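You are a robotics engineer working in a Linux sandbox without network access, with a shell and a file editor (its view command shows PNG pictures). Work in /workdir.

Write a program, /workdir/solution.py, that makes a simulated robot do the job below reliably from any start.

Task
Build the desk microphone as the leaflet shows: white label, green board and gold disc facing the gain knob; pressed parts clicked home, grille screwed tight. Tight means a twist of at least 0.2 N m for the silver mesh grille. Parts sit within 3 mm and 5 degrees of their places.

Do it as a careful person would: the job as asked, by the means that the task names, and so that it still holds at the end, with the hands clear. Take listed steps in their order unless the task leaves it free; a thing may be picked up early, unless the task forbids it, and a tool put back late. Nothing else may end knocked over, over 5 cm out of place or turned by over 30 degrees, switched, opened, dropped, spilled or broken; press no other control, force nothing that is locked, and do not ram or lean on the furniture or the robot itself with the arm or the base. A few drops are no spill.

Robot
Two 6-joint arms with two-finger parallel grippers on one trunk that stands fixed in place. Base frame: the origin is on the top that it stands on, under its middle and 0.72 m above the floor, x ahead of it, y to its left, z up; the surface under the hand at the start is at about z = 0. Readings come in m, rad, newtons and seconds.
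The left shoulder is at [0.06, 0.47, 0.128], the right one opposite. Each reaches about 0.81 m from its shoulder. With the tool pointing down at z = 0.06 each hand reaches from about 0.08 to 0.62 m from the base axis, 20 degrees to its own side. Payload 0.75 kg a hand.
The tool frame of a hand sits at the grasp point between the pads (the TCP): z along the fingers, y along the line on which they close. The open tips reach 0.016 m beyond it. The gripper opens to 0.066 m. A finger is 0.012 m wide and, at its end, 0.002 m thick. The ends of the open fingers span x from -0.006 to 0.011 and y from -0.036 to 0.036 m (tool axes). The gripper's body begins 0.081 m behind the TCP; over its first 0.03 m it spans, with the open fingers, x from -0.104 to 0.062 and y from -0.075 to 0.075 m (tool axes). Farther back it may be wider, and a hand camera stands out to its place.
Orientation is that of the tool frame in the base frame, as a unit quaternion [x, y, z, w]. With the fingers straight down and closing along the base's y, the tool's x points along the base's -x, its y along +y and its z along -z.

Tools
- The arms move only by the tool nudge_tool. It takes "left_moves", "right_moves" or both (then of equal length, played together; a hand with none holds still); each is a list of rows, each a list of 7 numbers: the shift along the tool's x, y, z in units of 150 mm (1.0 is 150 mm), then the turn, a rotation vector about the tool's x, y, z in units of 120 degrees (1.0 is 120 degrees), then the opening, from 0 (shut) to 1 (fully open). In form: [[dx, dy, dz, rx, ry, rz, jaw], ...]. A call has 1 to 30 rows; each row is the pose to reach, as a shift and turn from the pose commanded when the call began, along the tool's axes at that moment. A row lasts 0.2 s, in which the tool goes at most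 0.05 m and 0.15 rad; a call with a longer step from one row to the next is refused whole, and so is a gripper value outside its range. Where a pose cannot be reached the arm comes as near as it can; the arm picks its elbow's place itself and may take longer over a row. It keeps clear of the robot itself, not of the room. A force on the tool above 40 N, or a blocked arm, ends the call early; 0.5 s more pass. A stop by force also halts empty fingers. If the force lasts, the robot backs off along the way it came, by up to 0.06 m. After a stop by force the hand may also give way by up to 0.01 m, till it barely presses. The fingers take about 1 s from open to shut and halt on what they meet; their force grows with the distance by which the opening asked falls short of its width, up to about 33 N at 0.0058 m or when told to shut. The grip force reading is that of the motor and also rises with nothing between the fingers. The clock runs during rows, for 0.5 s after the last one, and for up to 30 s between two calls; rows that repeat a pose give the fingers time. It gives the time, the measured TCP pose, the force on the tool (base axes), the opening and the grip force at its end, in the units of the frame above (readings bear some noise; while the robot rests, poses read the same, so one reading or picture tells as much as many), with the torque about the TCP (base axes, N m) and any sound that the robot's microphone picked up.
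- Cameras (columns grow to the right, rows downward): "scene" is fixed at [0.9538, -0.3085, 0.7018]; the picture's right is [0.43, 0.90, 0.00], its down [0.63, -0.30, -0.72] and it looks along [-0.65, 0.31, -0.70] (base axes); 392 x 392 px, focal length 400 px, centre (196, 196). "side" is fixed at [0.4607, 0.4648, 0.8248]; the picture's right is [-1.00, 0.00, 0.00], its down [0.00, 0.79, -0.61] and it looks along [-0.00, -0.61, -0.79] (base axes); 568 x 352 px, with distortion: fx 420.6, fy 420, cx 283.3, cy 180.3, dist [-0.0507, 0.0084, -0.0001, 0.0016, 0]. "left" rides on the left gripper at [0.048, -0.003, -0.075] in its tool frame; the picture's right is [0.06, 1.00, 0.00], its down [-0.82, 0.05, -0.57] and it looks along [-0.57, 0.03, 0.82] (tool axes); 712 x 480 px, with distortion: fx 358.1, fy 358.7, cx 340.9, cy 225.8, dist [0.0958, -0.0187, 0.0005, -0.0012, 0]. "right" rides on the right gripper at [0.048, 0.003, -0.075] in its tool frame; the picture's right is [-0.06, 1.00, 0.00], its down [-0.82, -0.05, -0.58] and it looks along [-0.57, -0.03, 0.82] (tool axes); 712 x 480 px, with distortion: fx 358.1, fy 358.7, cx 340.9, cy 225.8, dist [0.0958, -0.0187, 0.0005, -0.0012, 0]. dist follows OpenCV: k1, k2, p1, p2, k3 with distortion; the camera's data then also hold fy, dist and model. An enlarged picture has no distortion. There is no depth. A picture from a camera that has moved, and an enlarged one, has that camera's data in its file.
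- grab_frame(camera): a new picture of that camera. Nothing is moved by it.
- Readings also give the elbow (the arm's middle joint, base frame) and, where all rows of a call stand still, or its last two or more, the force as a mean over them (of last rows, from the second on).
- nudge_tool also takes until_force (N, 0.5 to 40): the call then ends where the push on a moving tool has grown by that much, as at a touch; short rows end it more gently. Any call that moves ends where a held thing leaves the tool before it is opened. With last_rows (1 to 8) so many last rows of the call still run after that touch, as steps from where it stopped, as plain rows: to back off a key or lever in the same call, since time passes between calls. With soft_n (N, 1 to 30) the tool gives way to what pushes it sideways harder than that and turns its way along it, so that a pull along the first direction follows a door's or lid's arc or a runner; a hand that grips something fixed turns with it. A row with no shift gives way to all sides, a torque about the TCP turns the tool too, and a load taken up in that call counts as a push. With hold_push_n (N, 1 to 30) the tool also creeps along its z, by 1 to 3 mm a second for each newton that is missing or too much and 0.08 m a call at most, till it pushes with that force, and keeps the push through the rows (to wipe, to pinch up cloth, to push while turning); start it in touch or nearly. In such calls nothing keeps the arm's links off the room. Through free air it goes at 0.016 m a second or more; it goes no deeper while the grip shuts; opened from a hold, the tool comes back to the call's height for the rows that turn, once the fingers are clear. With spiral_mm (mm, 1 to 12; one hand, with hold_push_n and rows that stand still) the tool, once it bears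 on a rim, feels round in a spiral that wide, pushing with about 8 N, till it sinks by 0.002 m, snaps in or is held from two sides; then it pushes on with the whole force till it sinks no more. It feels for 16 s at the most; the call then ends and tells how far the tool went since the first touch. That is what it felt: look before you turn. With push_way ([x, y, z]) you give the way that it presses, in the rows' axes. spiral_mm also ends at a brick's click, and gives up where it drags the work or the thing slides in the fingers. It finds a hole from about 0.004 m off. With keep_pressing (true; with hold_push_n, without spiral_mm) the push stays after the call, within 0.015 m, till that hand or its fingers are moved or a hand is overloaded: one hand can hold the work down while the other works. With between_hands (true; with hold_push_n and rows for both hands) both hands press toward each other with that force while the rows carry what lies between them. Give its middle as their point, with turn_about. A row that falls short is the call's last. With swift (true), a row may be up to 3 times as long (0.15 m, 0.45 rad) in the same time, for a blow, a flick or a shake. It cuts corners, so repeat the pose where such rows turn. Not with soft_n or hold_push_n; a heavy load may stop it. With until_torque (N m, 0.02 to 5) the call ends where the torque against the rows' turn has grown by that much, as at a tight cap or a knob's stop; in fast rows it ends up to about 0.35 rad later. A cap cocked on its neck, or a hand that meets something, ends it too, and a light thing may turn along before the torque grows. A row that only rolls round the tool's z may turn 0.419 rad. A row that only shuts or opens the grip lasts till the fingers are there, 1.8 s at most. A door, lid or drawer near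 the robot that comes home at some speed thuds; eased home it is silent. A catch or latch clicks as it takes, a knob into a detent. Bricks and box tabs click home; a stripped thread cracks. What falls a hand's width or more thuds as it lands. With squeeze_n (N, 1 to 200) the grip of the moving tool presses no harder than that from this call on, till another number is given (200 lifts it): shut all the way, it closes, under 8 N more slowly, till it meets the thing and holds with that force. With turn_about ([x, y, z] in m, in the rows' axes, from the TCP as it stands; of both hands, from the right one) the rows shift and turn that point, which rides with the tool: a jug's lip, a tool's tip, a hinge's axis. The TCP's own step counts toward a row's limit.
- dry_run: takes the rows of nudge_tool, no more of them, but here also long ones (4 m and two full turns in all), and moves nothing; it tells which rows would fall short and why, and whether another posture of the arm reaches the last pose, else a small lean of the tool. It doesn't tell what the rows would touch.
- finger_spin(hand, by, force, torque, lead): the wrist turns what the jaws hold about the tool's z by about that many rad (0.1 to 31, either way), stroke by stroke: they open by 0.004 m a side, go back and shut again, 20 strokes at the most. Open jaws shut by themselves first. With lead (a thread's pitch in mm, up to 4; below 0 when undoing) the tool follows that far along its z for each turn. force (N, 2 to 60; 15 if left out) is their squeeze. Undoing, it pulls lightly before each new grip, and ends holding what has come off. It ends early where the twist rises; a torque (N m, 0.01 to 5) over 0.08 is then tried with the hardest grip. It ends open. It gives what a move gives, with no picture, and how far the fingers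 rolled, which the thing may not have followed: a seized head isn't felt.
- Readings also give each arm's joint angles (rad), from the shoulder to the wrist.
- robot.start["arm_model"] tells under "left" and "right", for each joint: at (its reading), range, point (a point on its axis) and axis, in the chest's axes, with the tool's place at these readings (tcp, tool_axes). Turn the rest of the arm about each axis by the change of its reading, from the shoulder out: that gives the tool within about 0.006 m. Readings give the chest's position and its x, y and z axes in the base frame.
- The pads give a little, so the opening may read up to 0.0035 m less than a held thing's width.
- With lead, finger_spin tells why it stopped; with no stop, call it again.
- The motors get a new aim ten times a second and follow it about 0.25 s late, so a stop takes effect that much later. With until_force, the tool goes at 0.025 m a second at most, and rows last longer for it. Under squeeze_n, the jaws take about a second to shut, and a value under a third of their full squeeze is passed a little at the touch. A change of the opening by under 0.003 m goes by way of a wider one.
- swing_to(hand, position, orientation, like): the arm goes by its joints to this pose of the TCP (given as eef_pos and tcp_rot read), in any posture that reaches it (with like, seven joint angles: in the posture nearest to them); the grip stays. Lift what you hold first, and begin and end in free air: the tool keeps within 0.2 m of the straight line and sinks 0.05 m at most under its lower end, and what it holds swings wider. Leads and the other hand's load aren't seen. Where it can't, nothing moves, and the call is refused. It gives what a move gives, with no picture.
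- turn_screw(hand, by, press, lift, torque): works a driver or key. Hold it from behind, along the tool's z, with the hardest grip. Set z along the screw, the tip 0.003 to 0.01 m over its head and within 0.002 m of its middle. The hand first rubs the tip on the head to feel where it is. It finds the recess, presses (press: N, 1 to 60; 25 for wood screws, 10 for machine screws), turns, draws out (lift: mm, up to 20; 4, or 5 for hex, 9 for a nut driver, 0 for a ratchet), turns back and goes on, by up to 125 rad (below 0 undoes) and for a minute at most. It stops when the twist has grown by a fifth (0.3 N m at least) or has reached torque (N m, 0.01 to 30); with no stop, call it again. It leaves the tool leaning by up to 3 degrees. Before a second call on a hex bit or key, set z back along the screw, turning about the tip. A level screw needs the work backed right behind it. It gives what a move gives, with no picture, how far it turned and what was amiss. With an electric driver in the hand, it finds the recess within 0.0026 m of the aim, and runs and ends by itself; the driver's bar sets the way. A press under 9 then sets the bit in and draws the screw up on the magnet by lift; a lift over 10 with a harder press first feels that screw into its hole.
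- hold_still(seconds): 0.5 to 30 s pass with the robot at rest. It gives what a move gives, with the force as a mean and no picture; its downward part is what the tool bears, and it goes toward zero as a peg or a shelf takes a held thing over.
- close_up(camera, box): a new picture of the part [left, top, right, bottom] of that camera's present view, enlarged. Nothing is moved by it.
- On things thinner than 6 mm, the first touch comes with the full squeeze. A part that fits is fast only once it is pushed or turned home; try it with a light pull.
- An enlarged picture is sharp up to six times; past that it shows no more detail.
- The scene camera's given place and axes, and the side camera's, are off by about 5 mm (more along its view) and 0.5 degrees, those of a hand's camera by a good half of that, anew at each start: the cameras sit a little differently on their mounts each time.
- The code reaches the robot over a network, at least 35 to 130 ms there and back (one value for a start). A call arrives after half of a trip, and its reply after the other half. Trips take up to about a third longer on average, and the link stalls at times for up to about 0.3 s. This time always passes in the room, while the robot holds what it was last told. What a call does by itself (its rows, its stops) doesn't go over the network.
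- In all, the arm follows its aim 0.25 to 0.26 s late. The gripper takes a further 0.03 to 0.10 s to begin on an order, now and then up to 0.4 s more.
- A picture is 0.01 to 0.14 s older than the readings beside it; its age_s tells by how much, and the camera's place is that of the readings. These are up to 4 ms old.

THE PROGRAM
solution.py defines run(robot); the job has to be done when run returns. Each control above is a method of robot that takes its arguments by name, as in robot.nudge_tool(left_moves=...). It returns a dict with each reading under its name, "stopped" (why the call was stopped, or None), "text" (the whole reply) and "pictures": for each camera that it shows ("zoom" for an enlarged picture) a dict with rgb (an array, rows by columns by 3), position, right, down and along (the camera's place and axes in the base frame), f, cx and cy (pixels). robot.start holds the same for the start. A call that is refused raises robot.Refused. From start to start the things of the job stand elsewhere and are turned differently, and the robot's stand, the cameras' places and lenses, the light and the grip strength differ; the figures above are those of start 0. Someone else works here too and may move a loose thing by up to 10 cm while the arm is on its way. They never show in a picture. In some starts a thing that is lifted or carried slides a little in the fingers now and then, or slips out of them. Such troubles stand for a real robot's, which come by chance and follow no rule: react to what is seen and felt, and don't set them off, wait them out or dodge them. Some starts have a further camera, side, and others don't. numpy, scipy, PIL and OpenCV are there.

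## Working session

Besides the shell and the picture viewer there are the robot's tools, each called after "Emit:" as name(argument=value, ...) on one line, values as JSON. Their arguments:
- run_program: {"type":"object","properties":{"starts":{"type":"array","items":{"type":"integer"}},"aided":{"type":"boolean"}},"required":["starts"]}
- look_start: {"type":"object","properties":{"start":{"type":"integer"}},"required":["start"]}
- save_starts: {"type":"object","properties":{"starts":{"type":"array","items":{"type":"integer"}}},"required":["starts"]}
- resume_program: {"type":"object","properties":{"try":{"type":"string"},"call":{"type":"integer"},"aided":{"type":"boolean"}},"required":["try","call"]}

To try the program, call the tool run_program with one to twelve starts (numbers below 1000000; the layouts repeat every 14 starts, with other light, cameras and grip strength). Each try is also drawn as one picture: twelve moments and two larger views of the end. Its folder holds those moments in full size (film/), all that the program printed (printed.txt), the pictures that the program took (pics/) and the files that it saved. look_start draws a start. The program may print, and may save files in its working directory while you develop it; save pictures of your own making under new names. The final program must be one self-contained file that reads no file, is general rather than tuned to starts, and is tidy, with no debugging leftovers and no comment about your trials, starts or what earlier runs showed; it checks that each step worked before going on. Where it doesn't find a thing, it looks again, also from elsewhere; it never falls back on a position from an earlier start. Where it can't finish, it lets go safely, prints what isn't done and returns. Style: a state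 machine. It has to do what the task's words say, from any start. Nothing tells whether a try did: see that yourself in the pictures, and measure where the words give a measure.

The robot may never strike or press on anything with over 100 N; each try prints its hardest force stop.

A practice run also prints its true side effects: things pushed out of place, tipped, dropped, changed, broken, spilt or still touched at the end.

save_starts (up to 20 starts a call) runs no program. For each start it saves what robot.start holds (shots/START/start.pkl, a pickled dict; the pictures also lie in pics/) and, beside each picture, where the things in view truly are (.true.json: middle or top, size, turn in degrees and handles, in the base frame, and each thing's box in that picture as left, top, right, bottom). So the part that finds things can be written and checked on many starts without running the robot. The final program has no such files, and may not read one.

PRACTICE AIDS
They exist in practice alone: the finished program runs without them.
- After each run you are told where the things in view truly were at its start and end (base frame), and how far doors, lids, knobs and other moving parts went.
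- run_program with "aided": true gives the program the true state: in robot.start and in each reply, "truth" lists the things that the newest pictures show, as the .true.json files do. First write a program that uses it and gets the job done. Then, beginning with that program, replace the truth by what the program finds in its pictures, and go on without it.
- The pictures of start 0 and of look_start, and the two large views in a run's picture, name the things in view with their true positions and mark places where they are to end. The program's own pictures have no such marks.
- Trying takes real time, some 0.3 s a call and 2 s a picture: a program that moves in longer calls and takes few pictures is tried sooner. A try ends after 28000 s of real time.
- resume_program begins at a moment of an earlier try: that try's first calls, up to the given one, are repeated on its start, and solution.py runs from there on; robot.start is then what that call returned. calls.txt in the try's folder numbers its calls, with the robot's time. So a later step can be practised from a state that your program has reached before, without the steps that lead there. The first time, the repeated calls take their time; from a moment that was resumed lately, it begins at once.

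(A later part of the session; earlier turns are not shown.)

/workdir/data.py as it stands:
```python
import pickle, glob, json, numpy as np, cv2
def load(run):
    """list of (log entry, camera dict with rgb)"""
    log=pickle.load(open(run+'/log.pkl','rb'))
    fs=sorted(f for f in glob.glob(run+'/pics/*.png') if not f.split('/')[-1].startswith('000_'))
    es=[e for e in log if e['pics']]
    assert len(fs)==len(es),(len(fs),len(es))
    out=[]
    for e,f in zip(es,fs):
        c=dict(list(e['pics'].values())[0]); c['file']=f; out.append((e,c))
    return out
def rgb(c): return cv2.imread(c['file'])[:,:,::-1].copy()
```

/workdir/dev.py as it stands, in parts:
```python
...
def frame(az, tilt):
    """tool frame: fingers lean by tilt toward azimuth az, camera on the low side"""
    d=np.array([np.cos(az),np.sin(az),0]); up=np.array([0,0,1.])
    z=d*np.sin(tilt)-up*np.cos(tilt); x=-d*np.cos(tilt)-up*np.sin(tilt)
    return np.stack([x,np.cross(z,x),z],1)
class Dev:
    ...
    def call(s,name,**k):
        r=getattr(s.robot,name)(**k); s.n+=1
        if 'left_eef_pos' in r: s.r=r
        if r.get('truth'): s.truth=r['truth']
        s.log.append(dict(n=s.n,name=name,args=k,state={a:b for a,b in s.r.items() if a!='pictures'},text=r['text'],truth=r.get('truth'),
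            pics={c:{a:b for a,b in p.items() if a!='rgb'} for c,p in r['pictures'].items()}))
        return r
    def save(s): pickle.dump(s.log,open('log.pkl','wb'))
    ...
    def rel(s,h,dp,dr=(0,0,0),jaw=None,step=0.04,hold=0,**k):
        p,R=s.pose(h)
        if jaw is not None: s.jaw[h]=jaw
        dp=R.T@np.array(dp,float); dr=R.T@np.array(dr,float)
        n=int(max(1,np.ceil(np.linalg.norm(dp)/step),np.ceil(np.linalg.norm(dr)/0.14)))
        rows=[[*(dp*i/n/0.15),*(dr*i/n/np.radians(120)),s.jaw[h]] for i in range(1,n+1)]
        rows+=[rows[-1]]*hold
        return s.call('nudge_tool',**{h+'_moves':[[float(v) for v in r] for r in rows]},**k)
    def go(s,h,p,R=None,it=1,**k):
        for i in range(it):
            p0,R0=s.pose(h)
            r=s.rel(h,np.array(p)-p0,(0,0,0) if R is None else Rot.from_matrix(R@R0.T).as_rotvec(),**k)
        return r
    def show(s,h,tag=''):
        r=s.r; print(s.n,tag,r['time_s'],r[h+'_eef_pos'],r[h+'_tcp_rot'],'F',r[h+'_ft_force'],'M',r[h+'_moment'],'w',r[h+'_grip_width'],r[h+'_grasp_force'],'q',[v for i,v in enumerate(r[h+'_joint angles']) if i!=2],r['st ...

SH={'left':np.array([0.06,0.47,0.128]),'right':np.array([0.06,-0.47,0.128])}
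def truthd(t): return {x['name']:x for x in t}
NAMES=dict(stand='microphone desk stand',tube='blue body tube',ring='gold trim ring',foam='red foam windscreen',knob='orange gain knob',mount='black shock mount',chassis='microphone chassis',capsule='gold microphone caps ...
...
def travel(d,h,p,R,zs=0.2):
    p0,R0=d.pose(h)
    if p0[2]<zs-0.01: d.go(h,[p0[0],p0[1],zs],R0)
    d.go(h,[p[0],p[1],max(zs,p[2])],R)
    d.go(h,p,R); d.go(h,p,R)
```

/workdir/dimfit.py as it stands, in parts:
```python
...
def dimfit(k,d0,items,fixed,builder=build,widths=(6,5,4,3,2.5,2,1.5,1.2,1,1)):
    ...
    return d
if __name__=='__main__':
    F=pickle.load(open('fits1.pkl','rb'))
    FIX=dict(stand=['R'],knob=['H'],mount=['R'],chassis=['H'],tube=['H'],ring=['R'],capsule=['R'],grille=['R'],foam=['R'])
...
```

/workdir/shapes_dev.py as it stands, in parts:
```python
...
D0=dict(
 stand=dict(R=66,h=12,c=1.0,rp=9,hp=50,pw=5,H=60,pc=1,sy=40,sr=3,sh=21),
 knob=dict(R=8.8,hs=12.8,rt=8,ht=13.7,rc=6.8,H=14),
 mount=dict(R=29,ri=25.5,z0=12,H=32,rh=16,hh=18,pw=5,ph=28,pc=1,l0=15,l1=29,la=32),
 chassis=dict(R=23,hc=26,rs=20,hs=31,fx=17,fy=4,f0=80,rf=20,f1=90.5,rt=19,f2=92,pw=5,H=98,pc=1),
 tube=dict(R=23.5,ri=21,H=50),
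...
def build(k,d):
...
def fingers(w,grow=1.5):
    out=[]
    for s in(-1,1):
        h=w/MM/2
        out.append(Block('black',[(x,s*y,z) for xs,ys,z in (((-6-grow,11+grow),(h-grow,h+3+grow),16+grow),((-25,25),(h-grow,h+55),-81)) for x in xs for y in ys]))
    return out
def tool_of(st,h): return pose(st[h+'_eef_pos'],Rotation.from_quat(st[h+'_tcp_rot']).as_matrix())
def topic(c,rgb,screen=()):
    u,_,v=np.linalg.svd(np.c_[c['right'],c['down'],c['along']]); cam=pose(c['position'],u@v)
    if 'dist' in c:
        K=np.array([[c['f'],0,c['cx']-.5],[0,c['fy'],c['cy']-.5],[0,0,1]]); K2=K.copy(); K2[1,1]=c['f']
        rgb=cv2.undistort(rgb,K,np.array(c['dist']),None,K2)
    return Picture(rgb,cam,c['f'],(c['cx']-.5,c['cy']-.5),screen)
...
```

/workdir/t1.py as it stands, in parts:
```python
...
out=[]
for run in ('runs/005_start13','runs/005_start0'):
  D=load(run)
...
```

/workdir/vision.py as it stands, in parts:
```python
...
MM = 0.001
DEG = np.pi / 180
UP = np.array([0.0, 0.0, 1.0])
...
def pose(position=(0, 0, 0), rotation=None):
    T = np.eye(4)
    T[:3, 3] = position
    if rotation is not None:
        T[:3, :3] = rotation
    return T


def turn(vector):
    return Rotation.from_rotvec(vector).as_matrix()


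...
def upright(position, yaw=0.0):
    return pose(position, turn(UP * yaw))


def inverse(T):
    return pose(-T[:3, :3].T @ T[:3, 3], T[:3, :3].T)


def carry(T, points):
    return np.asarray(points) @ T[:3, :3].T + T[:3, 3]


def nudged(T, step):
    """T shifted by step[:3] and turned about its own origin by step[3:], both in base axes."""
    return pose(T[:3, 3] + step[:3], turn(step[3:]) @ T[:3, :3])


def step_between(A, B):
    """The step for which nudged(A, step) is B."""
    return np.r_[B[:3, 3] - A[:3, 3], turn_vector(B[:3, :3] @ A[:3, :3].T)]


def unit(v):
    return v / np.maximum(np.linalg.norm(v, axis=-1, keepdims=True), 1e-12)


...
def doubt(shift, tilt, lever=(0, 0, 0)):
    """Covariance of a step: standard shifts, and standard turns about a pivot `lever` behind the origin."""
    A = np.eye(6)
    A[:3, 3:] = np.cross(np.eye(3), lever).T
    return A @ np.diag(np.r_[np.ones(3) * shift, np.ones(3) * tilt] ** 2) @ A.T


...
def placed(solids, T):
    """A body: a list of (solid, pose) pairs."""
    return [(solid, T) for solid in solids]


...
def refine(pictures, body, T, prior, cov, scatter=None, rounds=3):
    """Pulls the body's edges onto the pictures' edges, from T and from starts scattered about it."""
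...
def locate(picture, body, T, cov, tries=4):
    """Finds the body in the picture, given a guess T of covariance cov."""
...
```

View /workdir/pics/m.png

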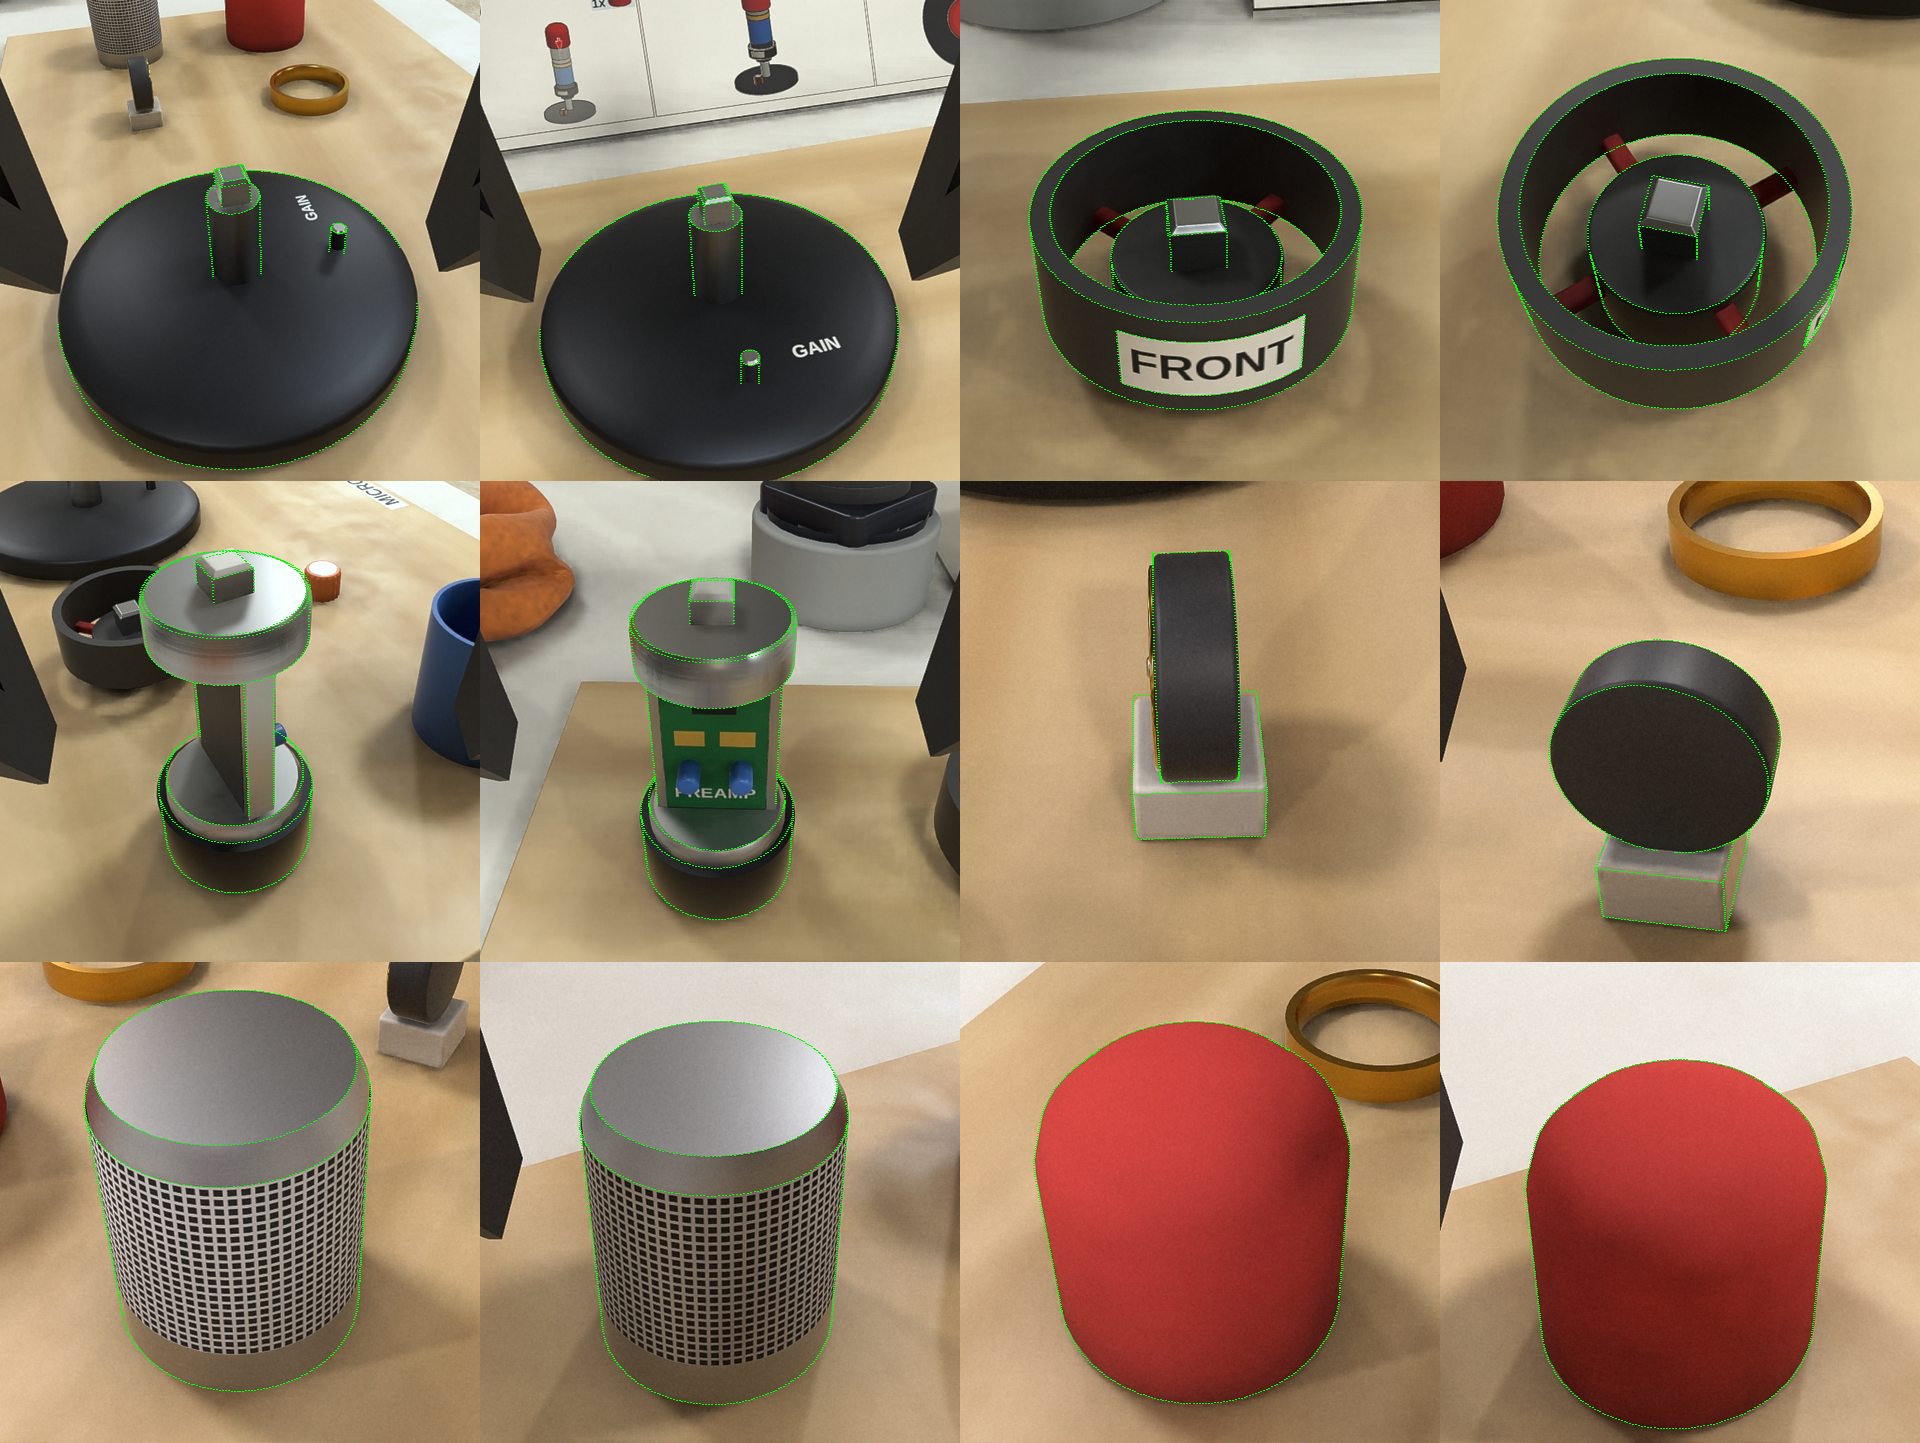

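```bash
cd /workdir
cat > t2.py <<'E'
from shapes_dev import *
from data import *
import pickle
from scipy.optimize import least_squares
AM=pickle.load(open('shots/0/start.pkl','rb'))['arm_model']
IDX=[0,1,3,4,5,6]
def fk(h,q):
    m=AM[h]; T=np.eye(4); ax=[];pt=[]
    for j,i in enumerate(IDX):
        a=unit(np.array(m['axis'][i])); p=np.array(m['point'][i])+[0,0,0.128]
        ax.append(T[:3,:3]@a); pt.append(carry(T,p))
        R=turn(a*(q[j]-m['at'][i])); T=T@pose(p-R@p,R)
    u,_,v=np.linalg.svd(np.array(m['tool_axes']).T)
    return T@pose(np.array(m['tcp'])+[0,0,0.128],u@v),np.array(ax),np.array(pt)
if __name__=='__main__':
  F=pickle.load(open('fits1.pkl','rb'))
  import dimfit
  DD=dict(stand=dict(R=66.00,h=9.91,c=0.61,rp=9.02,hp=48.82,pw=4.94,H=58.57,pc=1.19,sy=40.16,sr=2.87,sh=23.22),
  mount=dict(R=29.00,ri=25.42,z0=11.76,H=31.69,rh=15.62,hh=19.50,pw=4.94,ph=28.27,pc=1,l0=15.39,l1=27.51,la=30.48),
  chassis=dict(R=23.50,hc=23.64,rs=20.73,hs=27.66,fx=17.79,fy=4.03,f0=77.87,rf=20.79,f1=90.5,rt=19.89,f2=91.33,pw=5.31,H=98.00,pc=1),
  capsule=dict(bw=9.08,bh=10.18,R=15.00,t=4.90,zc=25.27,rg=13.79,tg=5.52),grille=dict(R=23.50,m0=11.00,m1=50.00,rt=21.15,H=56.01,c0=50.05),
  foam=dict(R=29.00,h1=38.39,r2=27.07,h2=45.38,r3=21.57,H=51.06),tube=D0['tube'],ring=D0['ring'])
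  F=[f for f in F if f['k'] in DD]
  for f in F:
    pic=topic(f['c'],rgb(f['c']),placed(fingers(0.066,3),f['tool'])); f['cam']=pic.camera
    f['T']=locate(pic,build(f['k'],DD[f['k']]),f['T'],doubt(0.003,2*DEG)).T
    f['q']=np.array(f['e']['state'][f['h']+'_joint angles'])[IDX]
  e=[step_between(fk(f['h'],f['q'])[0],f['tool']) for f in F]; print('fk vs read',np.abs(e).max(0)/[MM,MM,MM,DEG,DEG,DEG])
  for run in ('runs/005_start13','runs/005_start0'):
   for h in('right','left'):
    G=[f for f in F if f['run']==run and f['h']==h]
    for mode in (0,1,2):
      def res(x):
        out=[]
        for f in G:
            T0,ax,pt=fk(h,f['q'])
            g=np.array([sum(m*np.cross(p-pt[j],-UP)@ax[j] for m,p in ((1,T0[:3,3]-0.13*T0[:3,2]),)+(((0.6,(pt[2]+pt[4])/2),) if j<3 else ())) for j in range(6)])
            T1=fk(h,f['q']+x[:6]*DEG+(mode>0)*x[12:18]*DEG*g*10)[0]
            cam=T1@nudged(inverse(T0)@f['cam'],x[6:12]*[MM,MM,MM,DEG,DEG,DEG])
            T=cam@inverse(f['cam'])@f['T']; s=step_between(f['T0'],T)
            if f['k'] in('tube','ring','grille','foam'): s[5]=0
            if mode==2: s[2]-=x[18+list(DD).index(f['k'])]*MM
            out.append(s/[MM,MM,MM,DEG*.5,DEG*.5,DEG*.8])
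        return np.r_[np.concatenate(out),x[:6]/3,x[6:9]/3,x[9:12]/.4,x[12:]/2]
      r=least_squares(res,np.zeros(26),loss='soft_l1'); E=r.fun[:6*len(G)].reshape(-1,6)*[1,1,1,.5,.5,.8]
      print(run,h,len(G),'dq',r.x[:6].round(1),'cam',r.x[6:12].round(1),'flex',r.x[12:18].round(2),'rms',np.sqrt((E**2).mean(0)).round(2), r.x[18:].round(1) if mode==2 else '')
E
python3 t2.py
```

```text
fk vs read [0.78927138 0.67331322 0.65496036 0.1435238  0.15976066 0.18068447]
runs/005_start13 right 15 dq [-0.5  0.4 -0.3  1.3  0.6 -2.2] cam [ 0.8 -1.2 -2.3 -0.4 -0.3 -0. ] flex [0. 0. 0. 0. 0. 0.] rms [1.03 1.43 2.56 1.09 0.5  0.62] 
runs/005_start13 right 15 dq [-0.5 -0.3  0.5  1.4  0.5 -2.2] cam [ 0.6 -1.3 -1.6 -0.4 -0.2 -0. ] flex [-0.    0.08 -0.2   0.04  0.26 -0.  ] rms [1.04 1.52 2.42 0.99 0.5  0.62] 
runs/005_start13 right 15 dq [-0.6 -0.2 -0.1  1.4  0.5 -2.2] cam [ 0.3 -1.2 -0.9 -0.4 -0.1 -0. ] flex [ 0.    0.02 -0.01  0.16  0.09 -0.  ] rms [1.07 1.42 0.85 1.   0.52 0.62] [ 1.8  1.3 -4.2  0.   0.   0.  -0.4  0. ]
runs/005_start13 left 19 dq [ 1.8 -0.6  1.2 -2.7 -3.7 -2. ] cam [ 0.1 -0.1 -1.4 -0.3  0.7  0. ] flex [0. 0. 0. 0. 0. 0.] rms [1.11 2.2  1.89 0.6  0.74 0.32] 
runs/005_start13 left 19 dq [ 1.8 -0.9  0.3 -2.7 -3.6 -2. ] cam [-0.2 -0.1 -0.9 -0.4  0.5  0. ] flex [-0.    0.04  0.26  1.59  0.03  0.  ] rms [1.17 2.2  1.7  0.61 0.73 0.31] 
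runs/005_start13 left 19 dq [ 1.8 -1.6  2.2 -2.6 -3.4 -2. ] cam [ 0.3 -0.3 -0.1 -0.4  0.5  0. ] flex [-0.    0.15 -0.32  1.41  0.46  0.  ] rms [1.21 2.12 0.52 0.59 0.73 0.31] [ 1.5 -0.   0.  -0.8  0.   1.1  0.  -3. ]
runs/005_start0 right 14 dq [-0.1 -1.3  1.3  1.5 -1.9  3.2] cam [-2.3  0.6 -1.2 -0.3  0.2  0. ] flex [0. 0. 0. 0. 0. 0.] rms [1.61 2.27 2.53 0.59 0.94 0.52] 
runs/005_start0 right 14 dq [-0.1 -1.4 -0.7  1.4 -2.   3.3] cam [-2.7  0.6 -0.9 -0.4  0.2  0. ] flex [-0.    0.01  0.54  0.92  0.04  0.  ] rms [1.38 2.1  2.67 0.62 0.93 0.5 ] 
runs/005_start0 right 14 dq [-0.1 -2.  -1.9  1.4 -1.9  3.3] cam [-2.2  0.4 -1.5 -0.5  0.1  0. ] flex [-0.    0.11  0.83  0.57  0.69  0.  ] rms [1.25 2.02 0.92 0.61 0.94 0.51] [ 1.8  2.8 -3.   0.   0.   0.  -1.1  0. ]
runs/005_start0 left 19 dq [ 0.3 -0.2  0.1  1.  -1.4  2.5] cam [-2.2 -0.3 -5.8 -0.4  0.3 -0. ] flex [0. 0. 0. 0. 0. 0.] rms [1.5  1.5  1.76 0.42 0.47 0.14] 
runs/005_start0 left 19 dq [ 0.4 -0.8 -1.3  1.  -1.2  2.6] cam [-2.4  0.  -4.4 -0.4  0.2 -0. ] flex [-0.    0.06  0.39  1.62  0.03  0.  ] rms [1.41 1.36 1.49 0.44 0.45 0.14] 
runs/005_start0 left 19 dq [ 0.4 -0.9 -0.1  0.9 -1.2  2.6] cam [-2.2  0.1 -4.9 -0.3  0.2 -0. ] flex [0.   0.1  0.04 1.18 0.09 0.  ] rms [1.37 1.4  0.67 0.45 0.47 0.13] [ 0.4  0.  -0.  -1.1 -0.3  2.3  0.  -1.3]
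```

```bash
cd /workdir; cat > solution.py <<'E'
import sys; sys.path.insert(0,'/workdir')
from dev import *
def run(robot):
    d=Dev(robot); T=truthd(robot.start['truth'])
    park={'left':[0.3,0.35,0.34],'right':[0.33,-0.4,0.34]}
    for h in park: d.go(h,[*d.pose(h)[0][:2],0.3],frame(0,0.3)); d.go(h,park[h],frame(0,0.3))
    h='right'; g=np.array(T[NAMES['stand']]['centre']); a0=np.arctan2(*(g-SH[h])[1::-1])
    R=frame(a0,np.radians(25)); c=g-R@[-0.45,0,0.89]*0.19; p=c-R@[0.048,0,-0.075]
    travel(d,h,p,R,0.2)
    def pic(tag):
        d.call('close_up',camera=h,box=[150,0,550,290]); d.log[-1]['tag']=tag
    pic('0')
    rad=np.array([np.cos(a0),np.sin(a0),0]); tan=np.cross([0,0,1],rad)
    for nm,ax in (('rad',rad),('tan',tan),('z',np.array([0,0,1.]))):
        for sg in [1]*4+[-1]*8+[1]*4:
            d.rel(h,ax*sg*0.003); pic(nm+'%+d'%sg)
    for nm,ax in (('Rrad',rad),('Rtan',tan),('Rz',np.array([0,0,1.]))):
        for sg in [1]*3+[-1]*6+[1]*3:
            d.rel(h,[0,0,0],ax*sg*np.radians(1.5)); pic(nm+'%+d'%sg)
    for i in range(6):
        d.call('hold_still',seconds=5); pic('hold')
    d.save()
E
```

```text
(no output)
```

Emit:
run_program(starts=[13], aided=true)

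```text
start 13: the program ran to its end; ended at 125 s after 188 calls; force stops 0; side effects: none; picture: runs/006_start13/film.png
truly, at the start (base frame, m): microphone desk stand middle [0.274, -0.014, 0.037], turned 48.0 degrees; blue body tube middle [0.174, -0.241, 0.032], turned 48.0 degrees; gold trim ring middle [0.427, 0.035, 0.012], turned 48.0 degrees; red foam windscreen middle [0.492, 0.105, 0.036], turned 48.0 degrees; orange gain knob middle [0.245, -0.164, 0.014], turned 48.0 degrees; black shock mount middle [0.165, -0.104, 0.023], turned 48.0 degrees; microphone chassis middle [0.101, -0.174, 0.056], turned 48.0 degrees; gold microphone capsule middle [0.354, 0.103, 0.027], turned 48.0 degrees; silver mesh grille middle [0.418, 0.173, 0.036], turned 48.0 degrees; leaflet middle [0.154, 0.234, 0.133], turned 47.0 degrees; microphone kit board middle [0.303, -0.041, 0.004], turned 48.0 degrees; folded purple t-shirt middle [0.502, 0.461, 0.031], turned 46.0 degrees; folded purple t-shirt middle [0.503, 0.453, 0.01], turned 44.0 degrees
truly, at the end (base frame, m): microphone desk stand middle [0.274, -0.014, 0.037], turned 48.0 degrees; blue body tube middle [0.174, -0.241, 0.032], turned 48.0 degrees; gold trim ring middle [0.427, 0.035, 0.012], turned 48.0 degrees; red foam windscreen middle [0.492, 0.105, 0.036], turned 48.0 degrees; orange gain knob middle [0.245, -0.164, 0.014], turned 48.0 degrees; black shock mount middle [0.165, -0.104, 0.023], turned 48.0 degrees; microphone chassis middle [0.101, -0.174, 0.056], turned 48.0 degrees; gold microphone capsule middle [0.354, 0.103, 0.027], turned 48.0 degrees; silver mesh grille middle [0.418, 0.173, 0.036], turned 48.0 degrees; microphone kit board middle [0.303, -0.041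, 0.004], turned 48.0 degrees; leaflet middle [0.154, 0.234, 0.133], turned 47.0 degrees; folded purple t-shirt middle [0.502, 0.461, 0.031], turned 46.0 degrees; folded purple t-shirt middle [0.503, 0.453, 0.01], turned 44.0 degrees; teal t-shirt middle [0.341, 0.633, 0.028], its own corners (two of the hem, then the upper outer ends) [[0.296, 0.744, 0.002], [0.303, 0.589, 0.001], [0.302, 0.618, 0.017], [0.371, 0.717, 0.001]], the middle of its top edge [0.374, 0.568, 0.006], 21% lying open; orange t-shirt middle [-0.16, -0.22, 0.028], its own corners (two of the hem, then the upper outer ends) [[-0.115, -0.331, 0.002], [-0.122, -0.176, 0.001], [-0.121, -0.205, 0.017], [-0.19, -0.304, 0.001]], the middle of its top edge [-0.193, -0.156, 0.006], 21% lying open
```

```bash
cd /workdir; cat > t3.py <<'E'
from t2 import *
from dev import truthd,NAMES
import sys
D=load(sys.argv[1]); h='right'
body=build('stand',dict(R=66.00,h=9.91,c=0.61,rp=9.02,hp=48.82,pw=4.94,H=58.57,pc=1.19,sy=40.16,sr=2.87,sh=23.22))
t=truthd(D[0][0]['truth'])[NAMES['stand']]; T0=upright([*t['centre'][:2],0.0085],t['yaw']*DEG); T=T0; first=None
for e,c in D:
    tool=tool_of(e['state'],h); pic=topic(c,rgb(c),placed(fingers(0.066,3),tool))
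    f=locate(pic,body,T,doubt(0.005,3*DEG,T[:3,3]-pic.eye)); T=f.T
    true=T0@inverse(T)@tool; q=np.array(e['state'][h+'_joint angles'])[IDX]; _,ax,pt=fk(h,q)
    J=np.r_[np.cross(ax,tool[:3,3]-pt).T,ax.T]; s=step_between(tool,true)
    if first is None: first=s; q0=q; tool0=tool
    print('%-7s'%e['tag'],'%.2f'%f.support,'dq',((q-q0)/DEG).round(1),'err',((s-first)/[MM,MM,MM,DEG,DEG,DEG]).round(1),'jerr',(np.linalg.solve(J,s-first)/DEG).round(1))
E
python3 t3.py runs/006_start13 | sed 's/  */ /g'
```

```text
0 0.72 dq [0. 0. 0. 0. 0. 0.] err [0. 0. 0. 0. 0. 0.] jerr [ 0. -0. -0. 0. 0. -0.]
rad+1 0.71 dq [0. 0.3 0.1 0. 0. 0. ] err [ 0. -0.2 0.2 0. 0. 0.1] jerr [-0. -0. 0. 0.1 0. -0.3]
rad+1 0.71 dq [ 0. 0.8 -0.3 0.1 0. -0.1] err [ 0.1 -0.2 0.1 0. 0. 0.1] jerr [-0.1 -0. 0. 0.2 -0. -0.3]
rad+1 0.71 dq [ 0. 1.3 -0.9 0.1 0. -0.1] err [-0.1 -0.2 -0.3 0. 0. 0.2] jerr [-0.1 0. 0.1 0.2 -0.1 -0.4]
rad+1 0.73 dq [ 0. 1.9 -1.7 0.1 0.1 -0.1] err [ 0. 0. -0.1 -0. 0. 0.1] jerr [-0. 0. -0. 0.1 0. -0.2]
rad-1 0.74 dq [ 0. 2. -1.8 0.1 0.2 -0.2] err [-0. 0. -0.1 -0. 0. 0.1] jerr [-0. 0. -0. 0.1 0. -0.2]
rad-1 0.69 dq [ 0. 2. -1. 0.1 0.1 -0.1] err [ 0.1 -0.3 -0.2 0. 0. 0.1] jerr [-0.1 -0. 0.1 0.2 -0. -0.4]
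rad-1 0.69 dq [-0.1 1.8 -0.5 0.2 0. -0.2] err [ 0.1 -0.1 -0.3 0. 0. 0.2] jerr [-0.1 0. 0.1 0.2 -0.1 -0.4]
rad-1 0.68 dq [-0.1 1.2 0. 0.2 0. -0.3] err [-0. -0.3 -0.2 0. 0.1 0.2] jerr [-0.1 -0. 0.1 0.3 -0.1 -0.4]
rad-1 0.68 dq [-0.1 0.7 0.8 0.2 -0.2 -0.3] err [-0.1 -0.3 -0.2 0. 0. 0.1] jerr [-0.1 -0. 0.1 0.2 -0. -0.3]
rad-1 0.68 dq [-0.2 0.3 1.3 0.2 -0.3 -0.3] err [-0.2 -0.4 -0.2 0. 0. 0.1] jerr [-0.1 -0.1 0.1 0.2 -0. -0.3]
rad-1 0.68 dq [-0.2 -0.3 2. 0.3 -0.5 -0.4] err [ 0.1 -0.3 -0.1 0. 0. 0.1] jerr [-0.1 -0. 0.1 0.2 -0.1 -0.3]
rad-1 0.68 dq [-0.2 -0.9 2.7 0.3 -0.7 -0.4] err [-0.1 -0.1 -0.2 0. 0. 0.2] jerr [-0. -0. 0.1 0.2 -0.1 -0.3]
rad+1 0.68 dq [-0.2 -0.9 2.7 0.3 -0.7 -0.5] err [-0.1 -0.1 -0.3 0.1 0. 0.1] jerr [-0. -0. 0.1 0.2 -0.1 -0.3]
rad+1 0.69 dq [-0.2 -0.9 2.4 0.3 -0.7 -0.5] err [ 0.1 -0.1 -0.1 0. 0. 0.1] jerr [-0. -0. 0. 0.1 -0. -0.2]
rad+1 0.68 dq [-0.2 -0.6 1.6 0.3 -0.7 -0.5] err [-0.1 -0.2 -0.1 -0. -0. 0.1] jerr [-0. -0. 0.1 0.1 -0. -0.2]
rad+1 0.69 dq [-0.3 -0.1 1.1 0.3 -0.6 -0.5] err [ 0.2 -0.5 -0.2 -0. -0. 0.1] jerr [-0.1 -0. 0.1 0.1 -0.1 -0.3]
tan+1 0.70 dq [-0.1 0. 0.8 0.2 -0.5 0. ] err [ 0.3 -0.4 -0.2 0. -0. 0.2] jerr [-0.1 -0. 0.1 0.2 -0.1 -0.4]
tan+1 0.71 dq [ 0.4 0. 0.8 -0.2 -0.5 0.6] err [ 0.1 -0.3 -0.1 0. 0. 0.1] jerr [-0.1 -0. 0.1 0.2 -0. -0.3]
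tan+1 0.70 dq [ 0.9 0.1 0.8 -0.6 -0.5 1.4] err [ 0.2 -0.5 -0.3 0. 0. 0.2] jerr [-0.1 -0. 0.1 0.3 -0.1 -0.5]
tan+1 0.71 dq [ 1.4 0.1 0.7 -0.9 -0.4 2.1] err [ 0.2 -0.4 -0. -0. 0.1 0.1] jerr [-0.1 -0. 0. 0.2 0. -0.3]
tan-1 0.71 dq [ 1.3 0.1 0.7 -0.7 -0.4 1.8] err [ 0.1 -0.2 -0. 0. 0.1 0.2] jerr [-0.1 -0. 0. 0.2 0. -0.4]
tan-1 0.70 dq [ 0.9 0.1 0.7 -0.6 -0.4 1.2] err [ 0.2 -0.3 -0. 0. 0. 0.2] jerr [-0.1 -0. 0. 0.2 -0. -0.4]
tan-1 0.69 dq [ 0.3 0.1 0.7 -0.2 -0.5 0.4] err [-0.1 -0.4 -0.1 -0. 0. 0.2] jerr [-0.1 -0.1 0.1 0.2 -0. -0.4]
tan-1 0.70 dq [-0.1 0.1 0.7 0.1 -0.5 -0.2] err [ 0. -0.1 0.2 0. 0. 0.1] jerr [-0.1 -0. -0. 0.2 0. -0.3]
tan-1 0.71 dq [-0.6 0.1 0.7 0.5 -0.5 -1. ] err [ 0.3 -0.3 -0.3 0. -0. 0.2] jerr [-0.1 -0. 0.1 0.2 -0.1 -0.4]
tan-1 0.70 dq [-1.2 0.1 0.6 0.9 -0.5 -1.8] err [ 0.2 -0. -0.1 0. -0. 0.2] jerr [-0.1 0. 0. 0.2 -0. -0.3]
tan-1 0.71 dq [-1.6 0.2 0.6 1.2 -0.5 -2.5] err [ 0.2 0.1 0.1 0. -0. 0.2] jerr [-0.1 0. -0. 0.1 0. -0.3]
tan-1 0.72 dq [-2. 0.2 0.6 1.5 -0.5 -3.1] err [ 0.1 -0.2 0.1 0. -0. 0.1] jerr [-0.1 -0. 0. 0.2 -0. -0.3]
tan+1 0.72 dq [-2. 0.2 0.6 1.5 -0.4 -2.9] err [ 0. -0.2 0.1 0. -0. 0.1] jerr [-0. -0. 0. 0.1 -0. -0.2]
tan+1 0.70 dq [-1.6 0.2 0.6 1.1 -0.4 -2.2] err [ 0.1 -0.2 -0.2 0. 0. 0.2] jerr [-0.1 -0. 0.1 0.2 -0. -0.3]
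tan+1 0.70 dq [-1.1 0.2 0.6 0.8 -0.4 -1.5] err [ 0.3 -0.2 -0.2 0. -0. 0.2] jerr [-0.1 -0. 0. 0.2 -0.1 -0.4]
tan+1 0.71 dq [-0.6 0.2 0.6 0.5 -0.4 -0.8] err [ 0.1 -0.3 -0.1 0. 0. 0.1] jerr [-0.1 -0. 0.1 0.2 -0.1 -0.3]
z+1 0.69 dq [-0.5 0.2 0.6 0.5 -0.1 -0.7] err [ 0. -0.1 -0. -0. 0. 0.1] jerr [-0.1 -0. 0. 0.1 0. -0.3]
z+1 0.69 dq [-0.5 0.2 0.5 0.5 0.4 -0.7] err [-0.2 -0.2 -0. 0. 0.1 0.1] jerr [-0.1 -0. 0.1 0.2 -0. -0.3]
z+1 0.70 dq [-0.5 0.2 0. 0.5 1. -0.7] err [ 0. -0.2 -0. 0. 0. 0.1] jerr [-0.1 -0. 0.1 0.2 -0. -0.3]
z+1 0.72 dq [-0.5 0.2 -0.2 0.5 1.6 -0.7] err [-0. -0.3 -0.2 0.1 0. 0.2] jerr [-0.1 -0. 0.1 0.3 -0.1 -0.5]
z-1 0.71 dq [-0.5 0.1 -0.2 0.5 1.6 -0.7] err [-0.2 -0.1 -0.2 0.1 0.1 0.2] jerr [-0.1 -0. 0.1 0.3 -0.1 -0.4]
z-1 0.72 dq [-0.5 0.1 -0.2 0.4 1. -0.6] err [-0. -0.2 0. 0. 0. 0.1] jerr [-0.1 -0. 0. 0.2 -0. -0.3]
z-1 0.72 dq [-0.4 0.1 -0.2 0.4 0.5 -0.5] err [ 0.1 -0.2 0.1 0. 0. 0.2] jerr [-0.1 -0. 0. 0.2 -0. -0.4]
z-1 0.71 dq [-0.4 0.1 0.1 0.3 0. -0.5] err [ 0.1 -0.3 -0. 0. 0. 0.2] jerr [-0.1 -0. 0. 0.2 -0. -0.5]
z-1 0.71 dq [-0.4 0.2 0.3 0.3 -0.6 -0.5] err [ 0.2 -0.2 -0.1 0. 0. 0.2] jerr [-0.1 -0. 0. 0.2 -0. -0.4]
z-1 0.70 dq [-0.4 0.4 0.7 0.3 -1.1 -0.4] err [ 0.1 -0.5 -0.1 0. 0. 0.2] jerr [-0.1 -0. 0.1 0.2 -0. -0.5]
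z-1 0.68 dq [-0.4 0.8 0.9 0.3 -1.7 -0.4] err [ 0.1 -0.2 0. -0. -0. 0.2] jerr [-0.1 -0. 0. 0.2 -0. -0.4]
z-1 0.68 dq [-0.4 1.2 1.2 0.3 -2.3 -0.4] err [ 0.1 -0.2 -0.1 0. -0. 0.1] jerr [-0.1 -0. 0.1 0.1 -0.1 -0.2]
z+1 0.68 dq [-0.4 1.2 1.2 0.3 -2.3 -0.4] err [ 0.1 -0.3 -0.1 0. -0. 0.1] jerr [-0.1 -0. 0.1 0.1 -0.1 -0.3]
z+1 0.68 dq [-0.4 1.2 1.2 0.3 -1.7 -0.4] err [ 0.2 -0.2 -0.3 0. 0. 0.2] jerr [-0.1 0. 0. 0.2 -0.1 -0.4]
z+1 0.67 dq [-0.4 1.2 1.2 0.3 -1.1 -0.4] err [-0. -0.3 -0.3 0. 0. 0.2] jerr [-0.1 -0. 0.1 0.2 -0.1 -0.4]
z+1 0.69 dq [-0.4 1.2 1. 0.3 -0.7 -0.5] err [ 0.1 -0.1 -0.1 0. 0. 0.2] jerr [-0.1 -0. 0. 0.2 -0.1 -0.4]
Rrad+1 0.68 dq [-0.8 1.1 0.8 2.5 -0.4 -2.2] err [-0.1 -0.2 0.1 0.1 0. 0.2] jerr [-0.1 -0.1 0.1 0.2 -0. -0.3]
Rrad+1 0.69 dq [-1.7 1.1 0.8 5.4 -0.3 -4.8] err [-0.2 -0.1 0.2 0.1 -0. 0.1] jerr [-0. -0.1 0.1 0.1 -0.1 -0.2]
Rrad+1 0.69 dq [-2.4 1.1 0.8 7.9 -0.2 -6.6] err [-0.2 0.1 0.6 0.2 -0. 0.2] jerr [-0. -0.1 0.1 0.2 -0.1 -0.3]
Rrad-1 0.69 dq [-2.1 1.1 0.7 5.9 -0.1 -5. ] err [ 0.2 -0.2 0.2 0.2 -0. 0.2] jerr [-0.1 -0.1 0.1 0.3 -0.2 -0.5]
Rrad-1 0.68 dq [-1.2 1.1 0.7 3. -0.1 -2.4] err [-0.1 -0.1 -0.1 0.1 0. 0.1] jerr [-0.1 -0. 0.1 0.2 -0.1 -0.4]
Rrad-1 0.69 dq [-0.4 1. 0.7 0.2 -0.1 0. ] err [-0.1 -0.3 -0.2 0. 0.1 0.1] jerr [-0. -0. 0.1 0.2 -0. -0.2]
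Rrad-1 0.70 dq [ 0.5 1. 0.6 -2.8 -0.1 2.5] err [ 0.1 -0.2 -0.1 -0. 0.1 0.1] jerr [-0.1 0. 0. 0.2 0. -0.3]
Rrad-1 0.69 dq [ 1.2 1. 0.6 -5.3 -0.4 4.5] err [ 0.2 -0.5 -0.3 -0.1 0.1 0.1] jerr [-0.1 0. 0. 0.1 0.1 -0.2]
Rrad-1 0.71 dq [ 1.8 1. 0.6 -7.8 -0.2 6.3] err [ 0.2 -0.7 -0.5 -0.2 0.1 0. ] jerr [-0.1 0. 0. 0.1 0.1 -0.2]
Rrad+1 0.70 dq [ 1.7 1. 0.6 -6.2 -0.2 5.4] err [ 0.2 -0.5 -0.4 -0.1 0.1 0.2] jerr [-0.1 0. 0. 0.2 0. -0.4]
Rrad+1 0.70 dq [ 0.9 1. 0.6 -3.1 -0.4 2.8] err [ 0.2 -0.3 -0.5 -0. 0. 0.1] jerr [-0.1 0. 0. 0.2 -0. -0.3]
Rrad+1 0.68 dq [ 0.2 0.9 0.6 -0.7 -0.4 0.7] err [ 0.1 -0.4 -0.2 -0. 0. 0.1] jerr [-0.1 -0. 0.1 0.2 -0. -0.4]
Rtan+1 0.70 dq [-0.2 0.9 -0.3 0. 1.4 -0.1] err [-0. -0.2 -0.1 0. 0.1 0.2] jerr [-0.1 -0. 0.1 0.3 -0. -0.4]
Rtan+1 0.72 dq [-0.2 1.1 -1.5 0.1 3.6 -0.2] err [-0.3 0. -0.4 0.1 0.1 0.2] jerr [-0.1 -0. 0.1 0.3 -0.2 -0.4]
Rtan+1 0.73 dq [-0.2 2. -3. 0.2 6. -0.2] err [-0.2 -0.1 -0.2 0.1 0.2 0.3] jerr [-0.1 -0. 0.1 0.5 -0.1 -0.7]
Rtan-1 0.72 dq [-0.2 2. -2.4 0.1 4.4 -0.2] err [-0.3 -0.1 -0.2 0.1 0.1 0.2] jerr [-0.1 -0. 0.1 0.3 -0.1 -0.5]
Rtan-1 0.70 dq [-0.2 2. -1.2 0. 2.2 -0.2] err [-0.2 -0.3 -0.1 0. 0.1 0.2] jerr [-0.1 -0.1 0.1 0.3 -0.1 -0.4]
Rtan-1 0.69 dq [-0.2 1.3 -0.1 0.2 0.4 -0.4] err [-0. -0.1 -0. 0. 0.1 0.2] jerr [-0.1 -0. 0. 0.2 -0. -0.4]
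Rtan-1 0.70 dq [-0.2 0.6 1.3 -0.2 -1.9 0.2] err [ 0.1 -0.4 -0.2 0. 0. 0.1] jerr [-0.1 -0. 0.1 0.2 -0.1 -0.3]
Rtan-1 0.69 dq [-0.2 0. 2.6 -0.1 -4.2 0. ] err [ 0.4 -0.3 -0.2 -0. -0. 0.1] jerr [-0.1 0. 0. 0.1 -0. -0.3]
Rtan-1 0.70 dq [-0.2 -0.5 3.7 -0.2 -6.2 0.1] err [ 0.5 -0.4 -0.1 -0. -0.1 0.1] jerr [-0.1 -0. 0. -0. -0. -0.2]
Rtan+1 0.69 dq [-0.2 -0.5 3.7 0. -5.3 0. ] err [ 0.4 -0.5 -0.2 -0. -0.1 0.1] jerr [-0.1 -0. 0.1 -0. -0.1 -0.1]
Rtan+1 0.70 dq [-0.2 -0.5 2.4 0.1 -2.9 -0.1] err [ 0.3 -0.1 -0.4 -0. -0. 0.1] jerr [-0.1 0. 0. 0.1 -0.1 -0.2]
Rtan+1 0.70 dq [-0.2 -0.2 1.3 0.2 -1. -0.2] err [ 0.2 -0.3 -0.2 -0. 0. 0.2] jerr [-0.1 -0. 0.1 0.2 -0. -0.4]
Rz+1 0.70 dq [-0.4 -0.1 0.9 1.5 -0.5 -2.9] err [ 0. -0.4 0. 0.1 -0. 0.2] jerr [-0.1 -0.1 0.1 0.2 -0.1 -0.4]
Rz+1 0.71 dq [-0.5 0. 0.9 2. -0.5 -4.5] err [ 0.1 -0.1 -0.1 0.1 -0. 0.1] jerr [-0.1 -0. 0.1 0.2 -0.1 -0.3]
Rz+1 0.69 dq [-1.2 0.2 0.7 3.7 -0.2 -8. ] err [-0.1 0.1 -0.1 0.1 -0. 0.2] jerr [-0. -0. 0.1 0.2 -0.1 -0.3]
Rz-1 0.70 dq [-1.1 0.2 0.7 2.3 -0.2 -5.4] err [ 0. -0. 0. 0.1 -0. 0.2] jerr [-0. -0. 0. 0.2 -0.1 -0.3]
Rz-1 0.71 dq [-0.7 0.2 0.7 1.3 -0.4 -2.9] err [ 0.2 -0.2 -0.1 0. -0. 0.1] jerr [-0.1 -0. 0.1 0.2 -0. -0.3]
Rz-1 0.69 dq [-0.4 0.2 0.7 0.1 -0.5 -0.1] err [ 0.1 -0.5 -0.1 -0. 0. 0.2] jerr [-0.1 -0.1 0.1 0.2 -0. -0.4]
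Rz-1 0.69 dq [-0.1 0.2 0.7 -1. -0.3 2.3] err [ 0.2 -0.4 -0.1 -0. 0. 0.2] jerr [-0.1 -0. 0.1 0.2 -0. -0.4]
Rz-1 0.70 dq [ 0.4 0.2 0.6 -2.8 -0.3 5.5] err [ 0.2 -0.5 -0.2 -0. 0. 0.2] jerr [-0.1 -0. 0.1 0.3 -0. -0.5]
Rz-1 0.70 dq [ 0.5 0.2 0.6 -3.2 -0.3 7.5] err [ 0.2 -0.6 -0.5 -0. 0.1 0.1] jerr [-0.1 -0. 0.1 0.2 -0. -0.3]
Rz+1 0.70 dq [ 0.5 0.2 0.6 -2.7 -0.3 5.6] err [ 0.3 -0.3 -0.3 -0. 0.1 0.1] jerr [-0.1 0. 0. 0.2 0. -0.3]
Rz+1 0.70 dq [ 0.4 0.2 0.6 -1.9 -0.3 3.4] err [ 0.1 -0.3 -0.2 -0. 0.1 0.2] jerr [-0.1 -0. 0. 0.3 0. -0.4]
Rz+1 0.70 dq [-0.3 0.2 0.6 0.2 -0.3 -0.2] err [ 0.1 -0. -0.2 0. 0. 0.2] jerr [-0.1 0. 0. 0.2 -0.1 -0.4]
hold 0.70 dq [-0.3 0.3 0.6 -0.1 -0.3 -0.1] err [ 0.1 0. -0.3 0. 0. 0.2] jerr [-0.1 0. 0. 0.2 -0.1 -0.4]
hold 0.70 dq [-0.3 0.3 0.6 -0.1 -0.3 0. ] err [ 0. -0.1 -0.3 0. 0. 0.2] jerr [-0.1 0. 0. 0.2 -0.1 -0.4]
hold 0.70 dq [-0.2 0.3 0.5 -0.1 -0.3 0. ] err [ 0. 0. -0.2 0. 0. 0.2] jerr [-0.1 0. 0. 0.2 -0. -0.4]
hold 0.70 dq [-0.2 0.3 0.5 -0.1 -0.3 0. ] err [ 0. -0. -0.3 0. 0. 0.2] jerr [-0.1 0. 0. 0.2 -0.1 -0.4]
hold 0.70 dq [-0.2 0.3 0.5 -0.1 -0.3 0. ] err [ 0. -0. -0.3 0. 0. 0.2] jerr [-0.1 0. 0. 0.2 -0.1 -0.4]
hold 0.70 dq [-0.2 0.3 0.5 -0.1 -0.3 0. ] err [ 0.1 0. -0.2 0. 0. 0.2] jerr [-0.1 0. 0. 0.3 -0.1 -0.4]
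```

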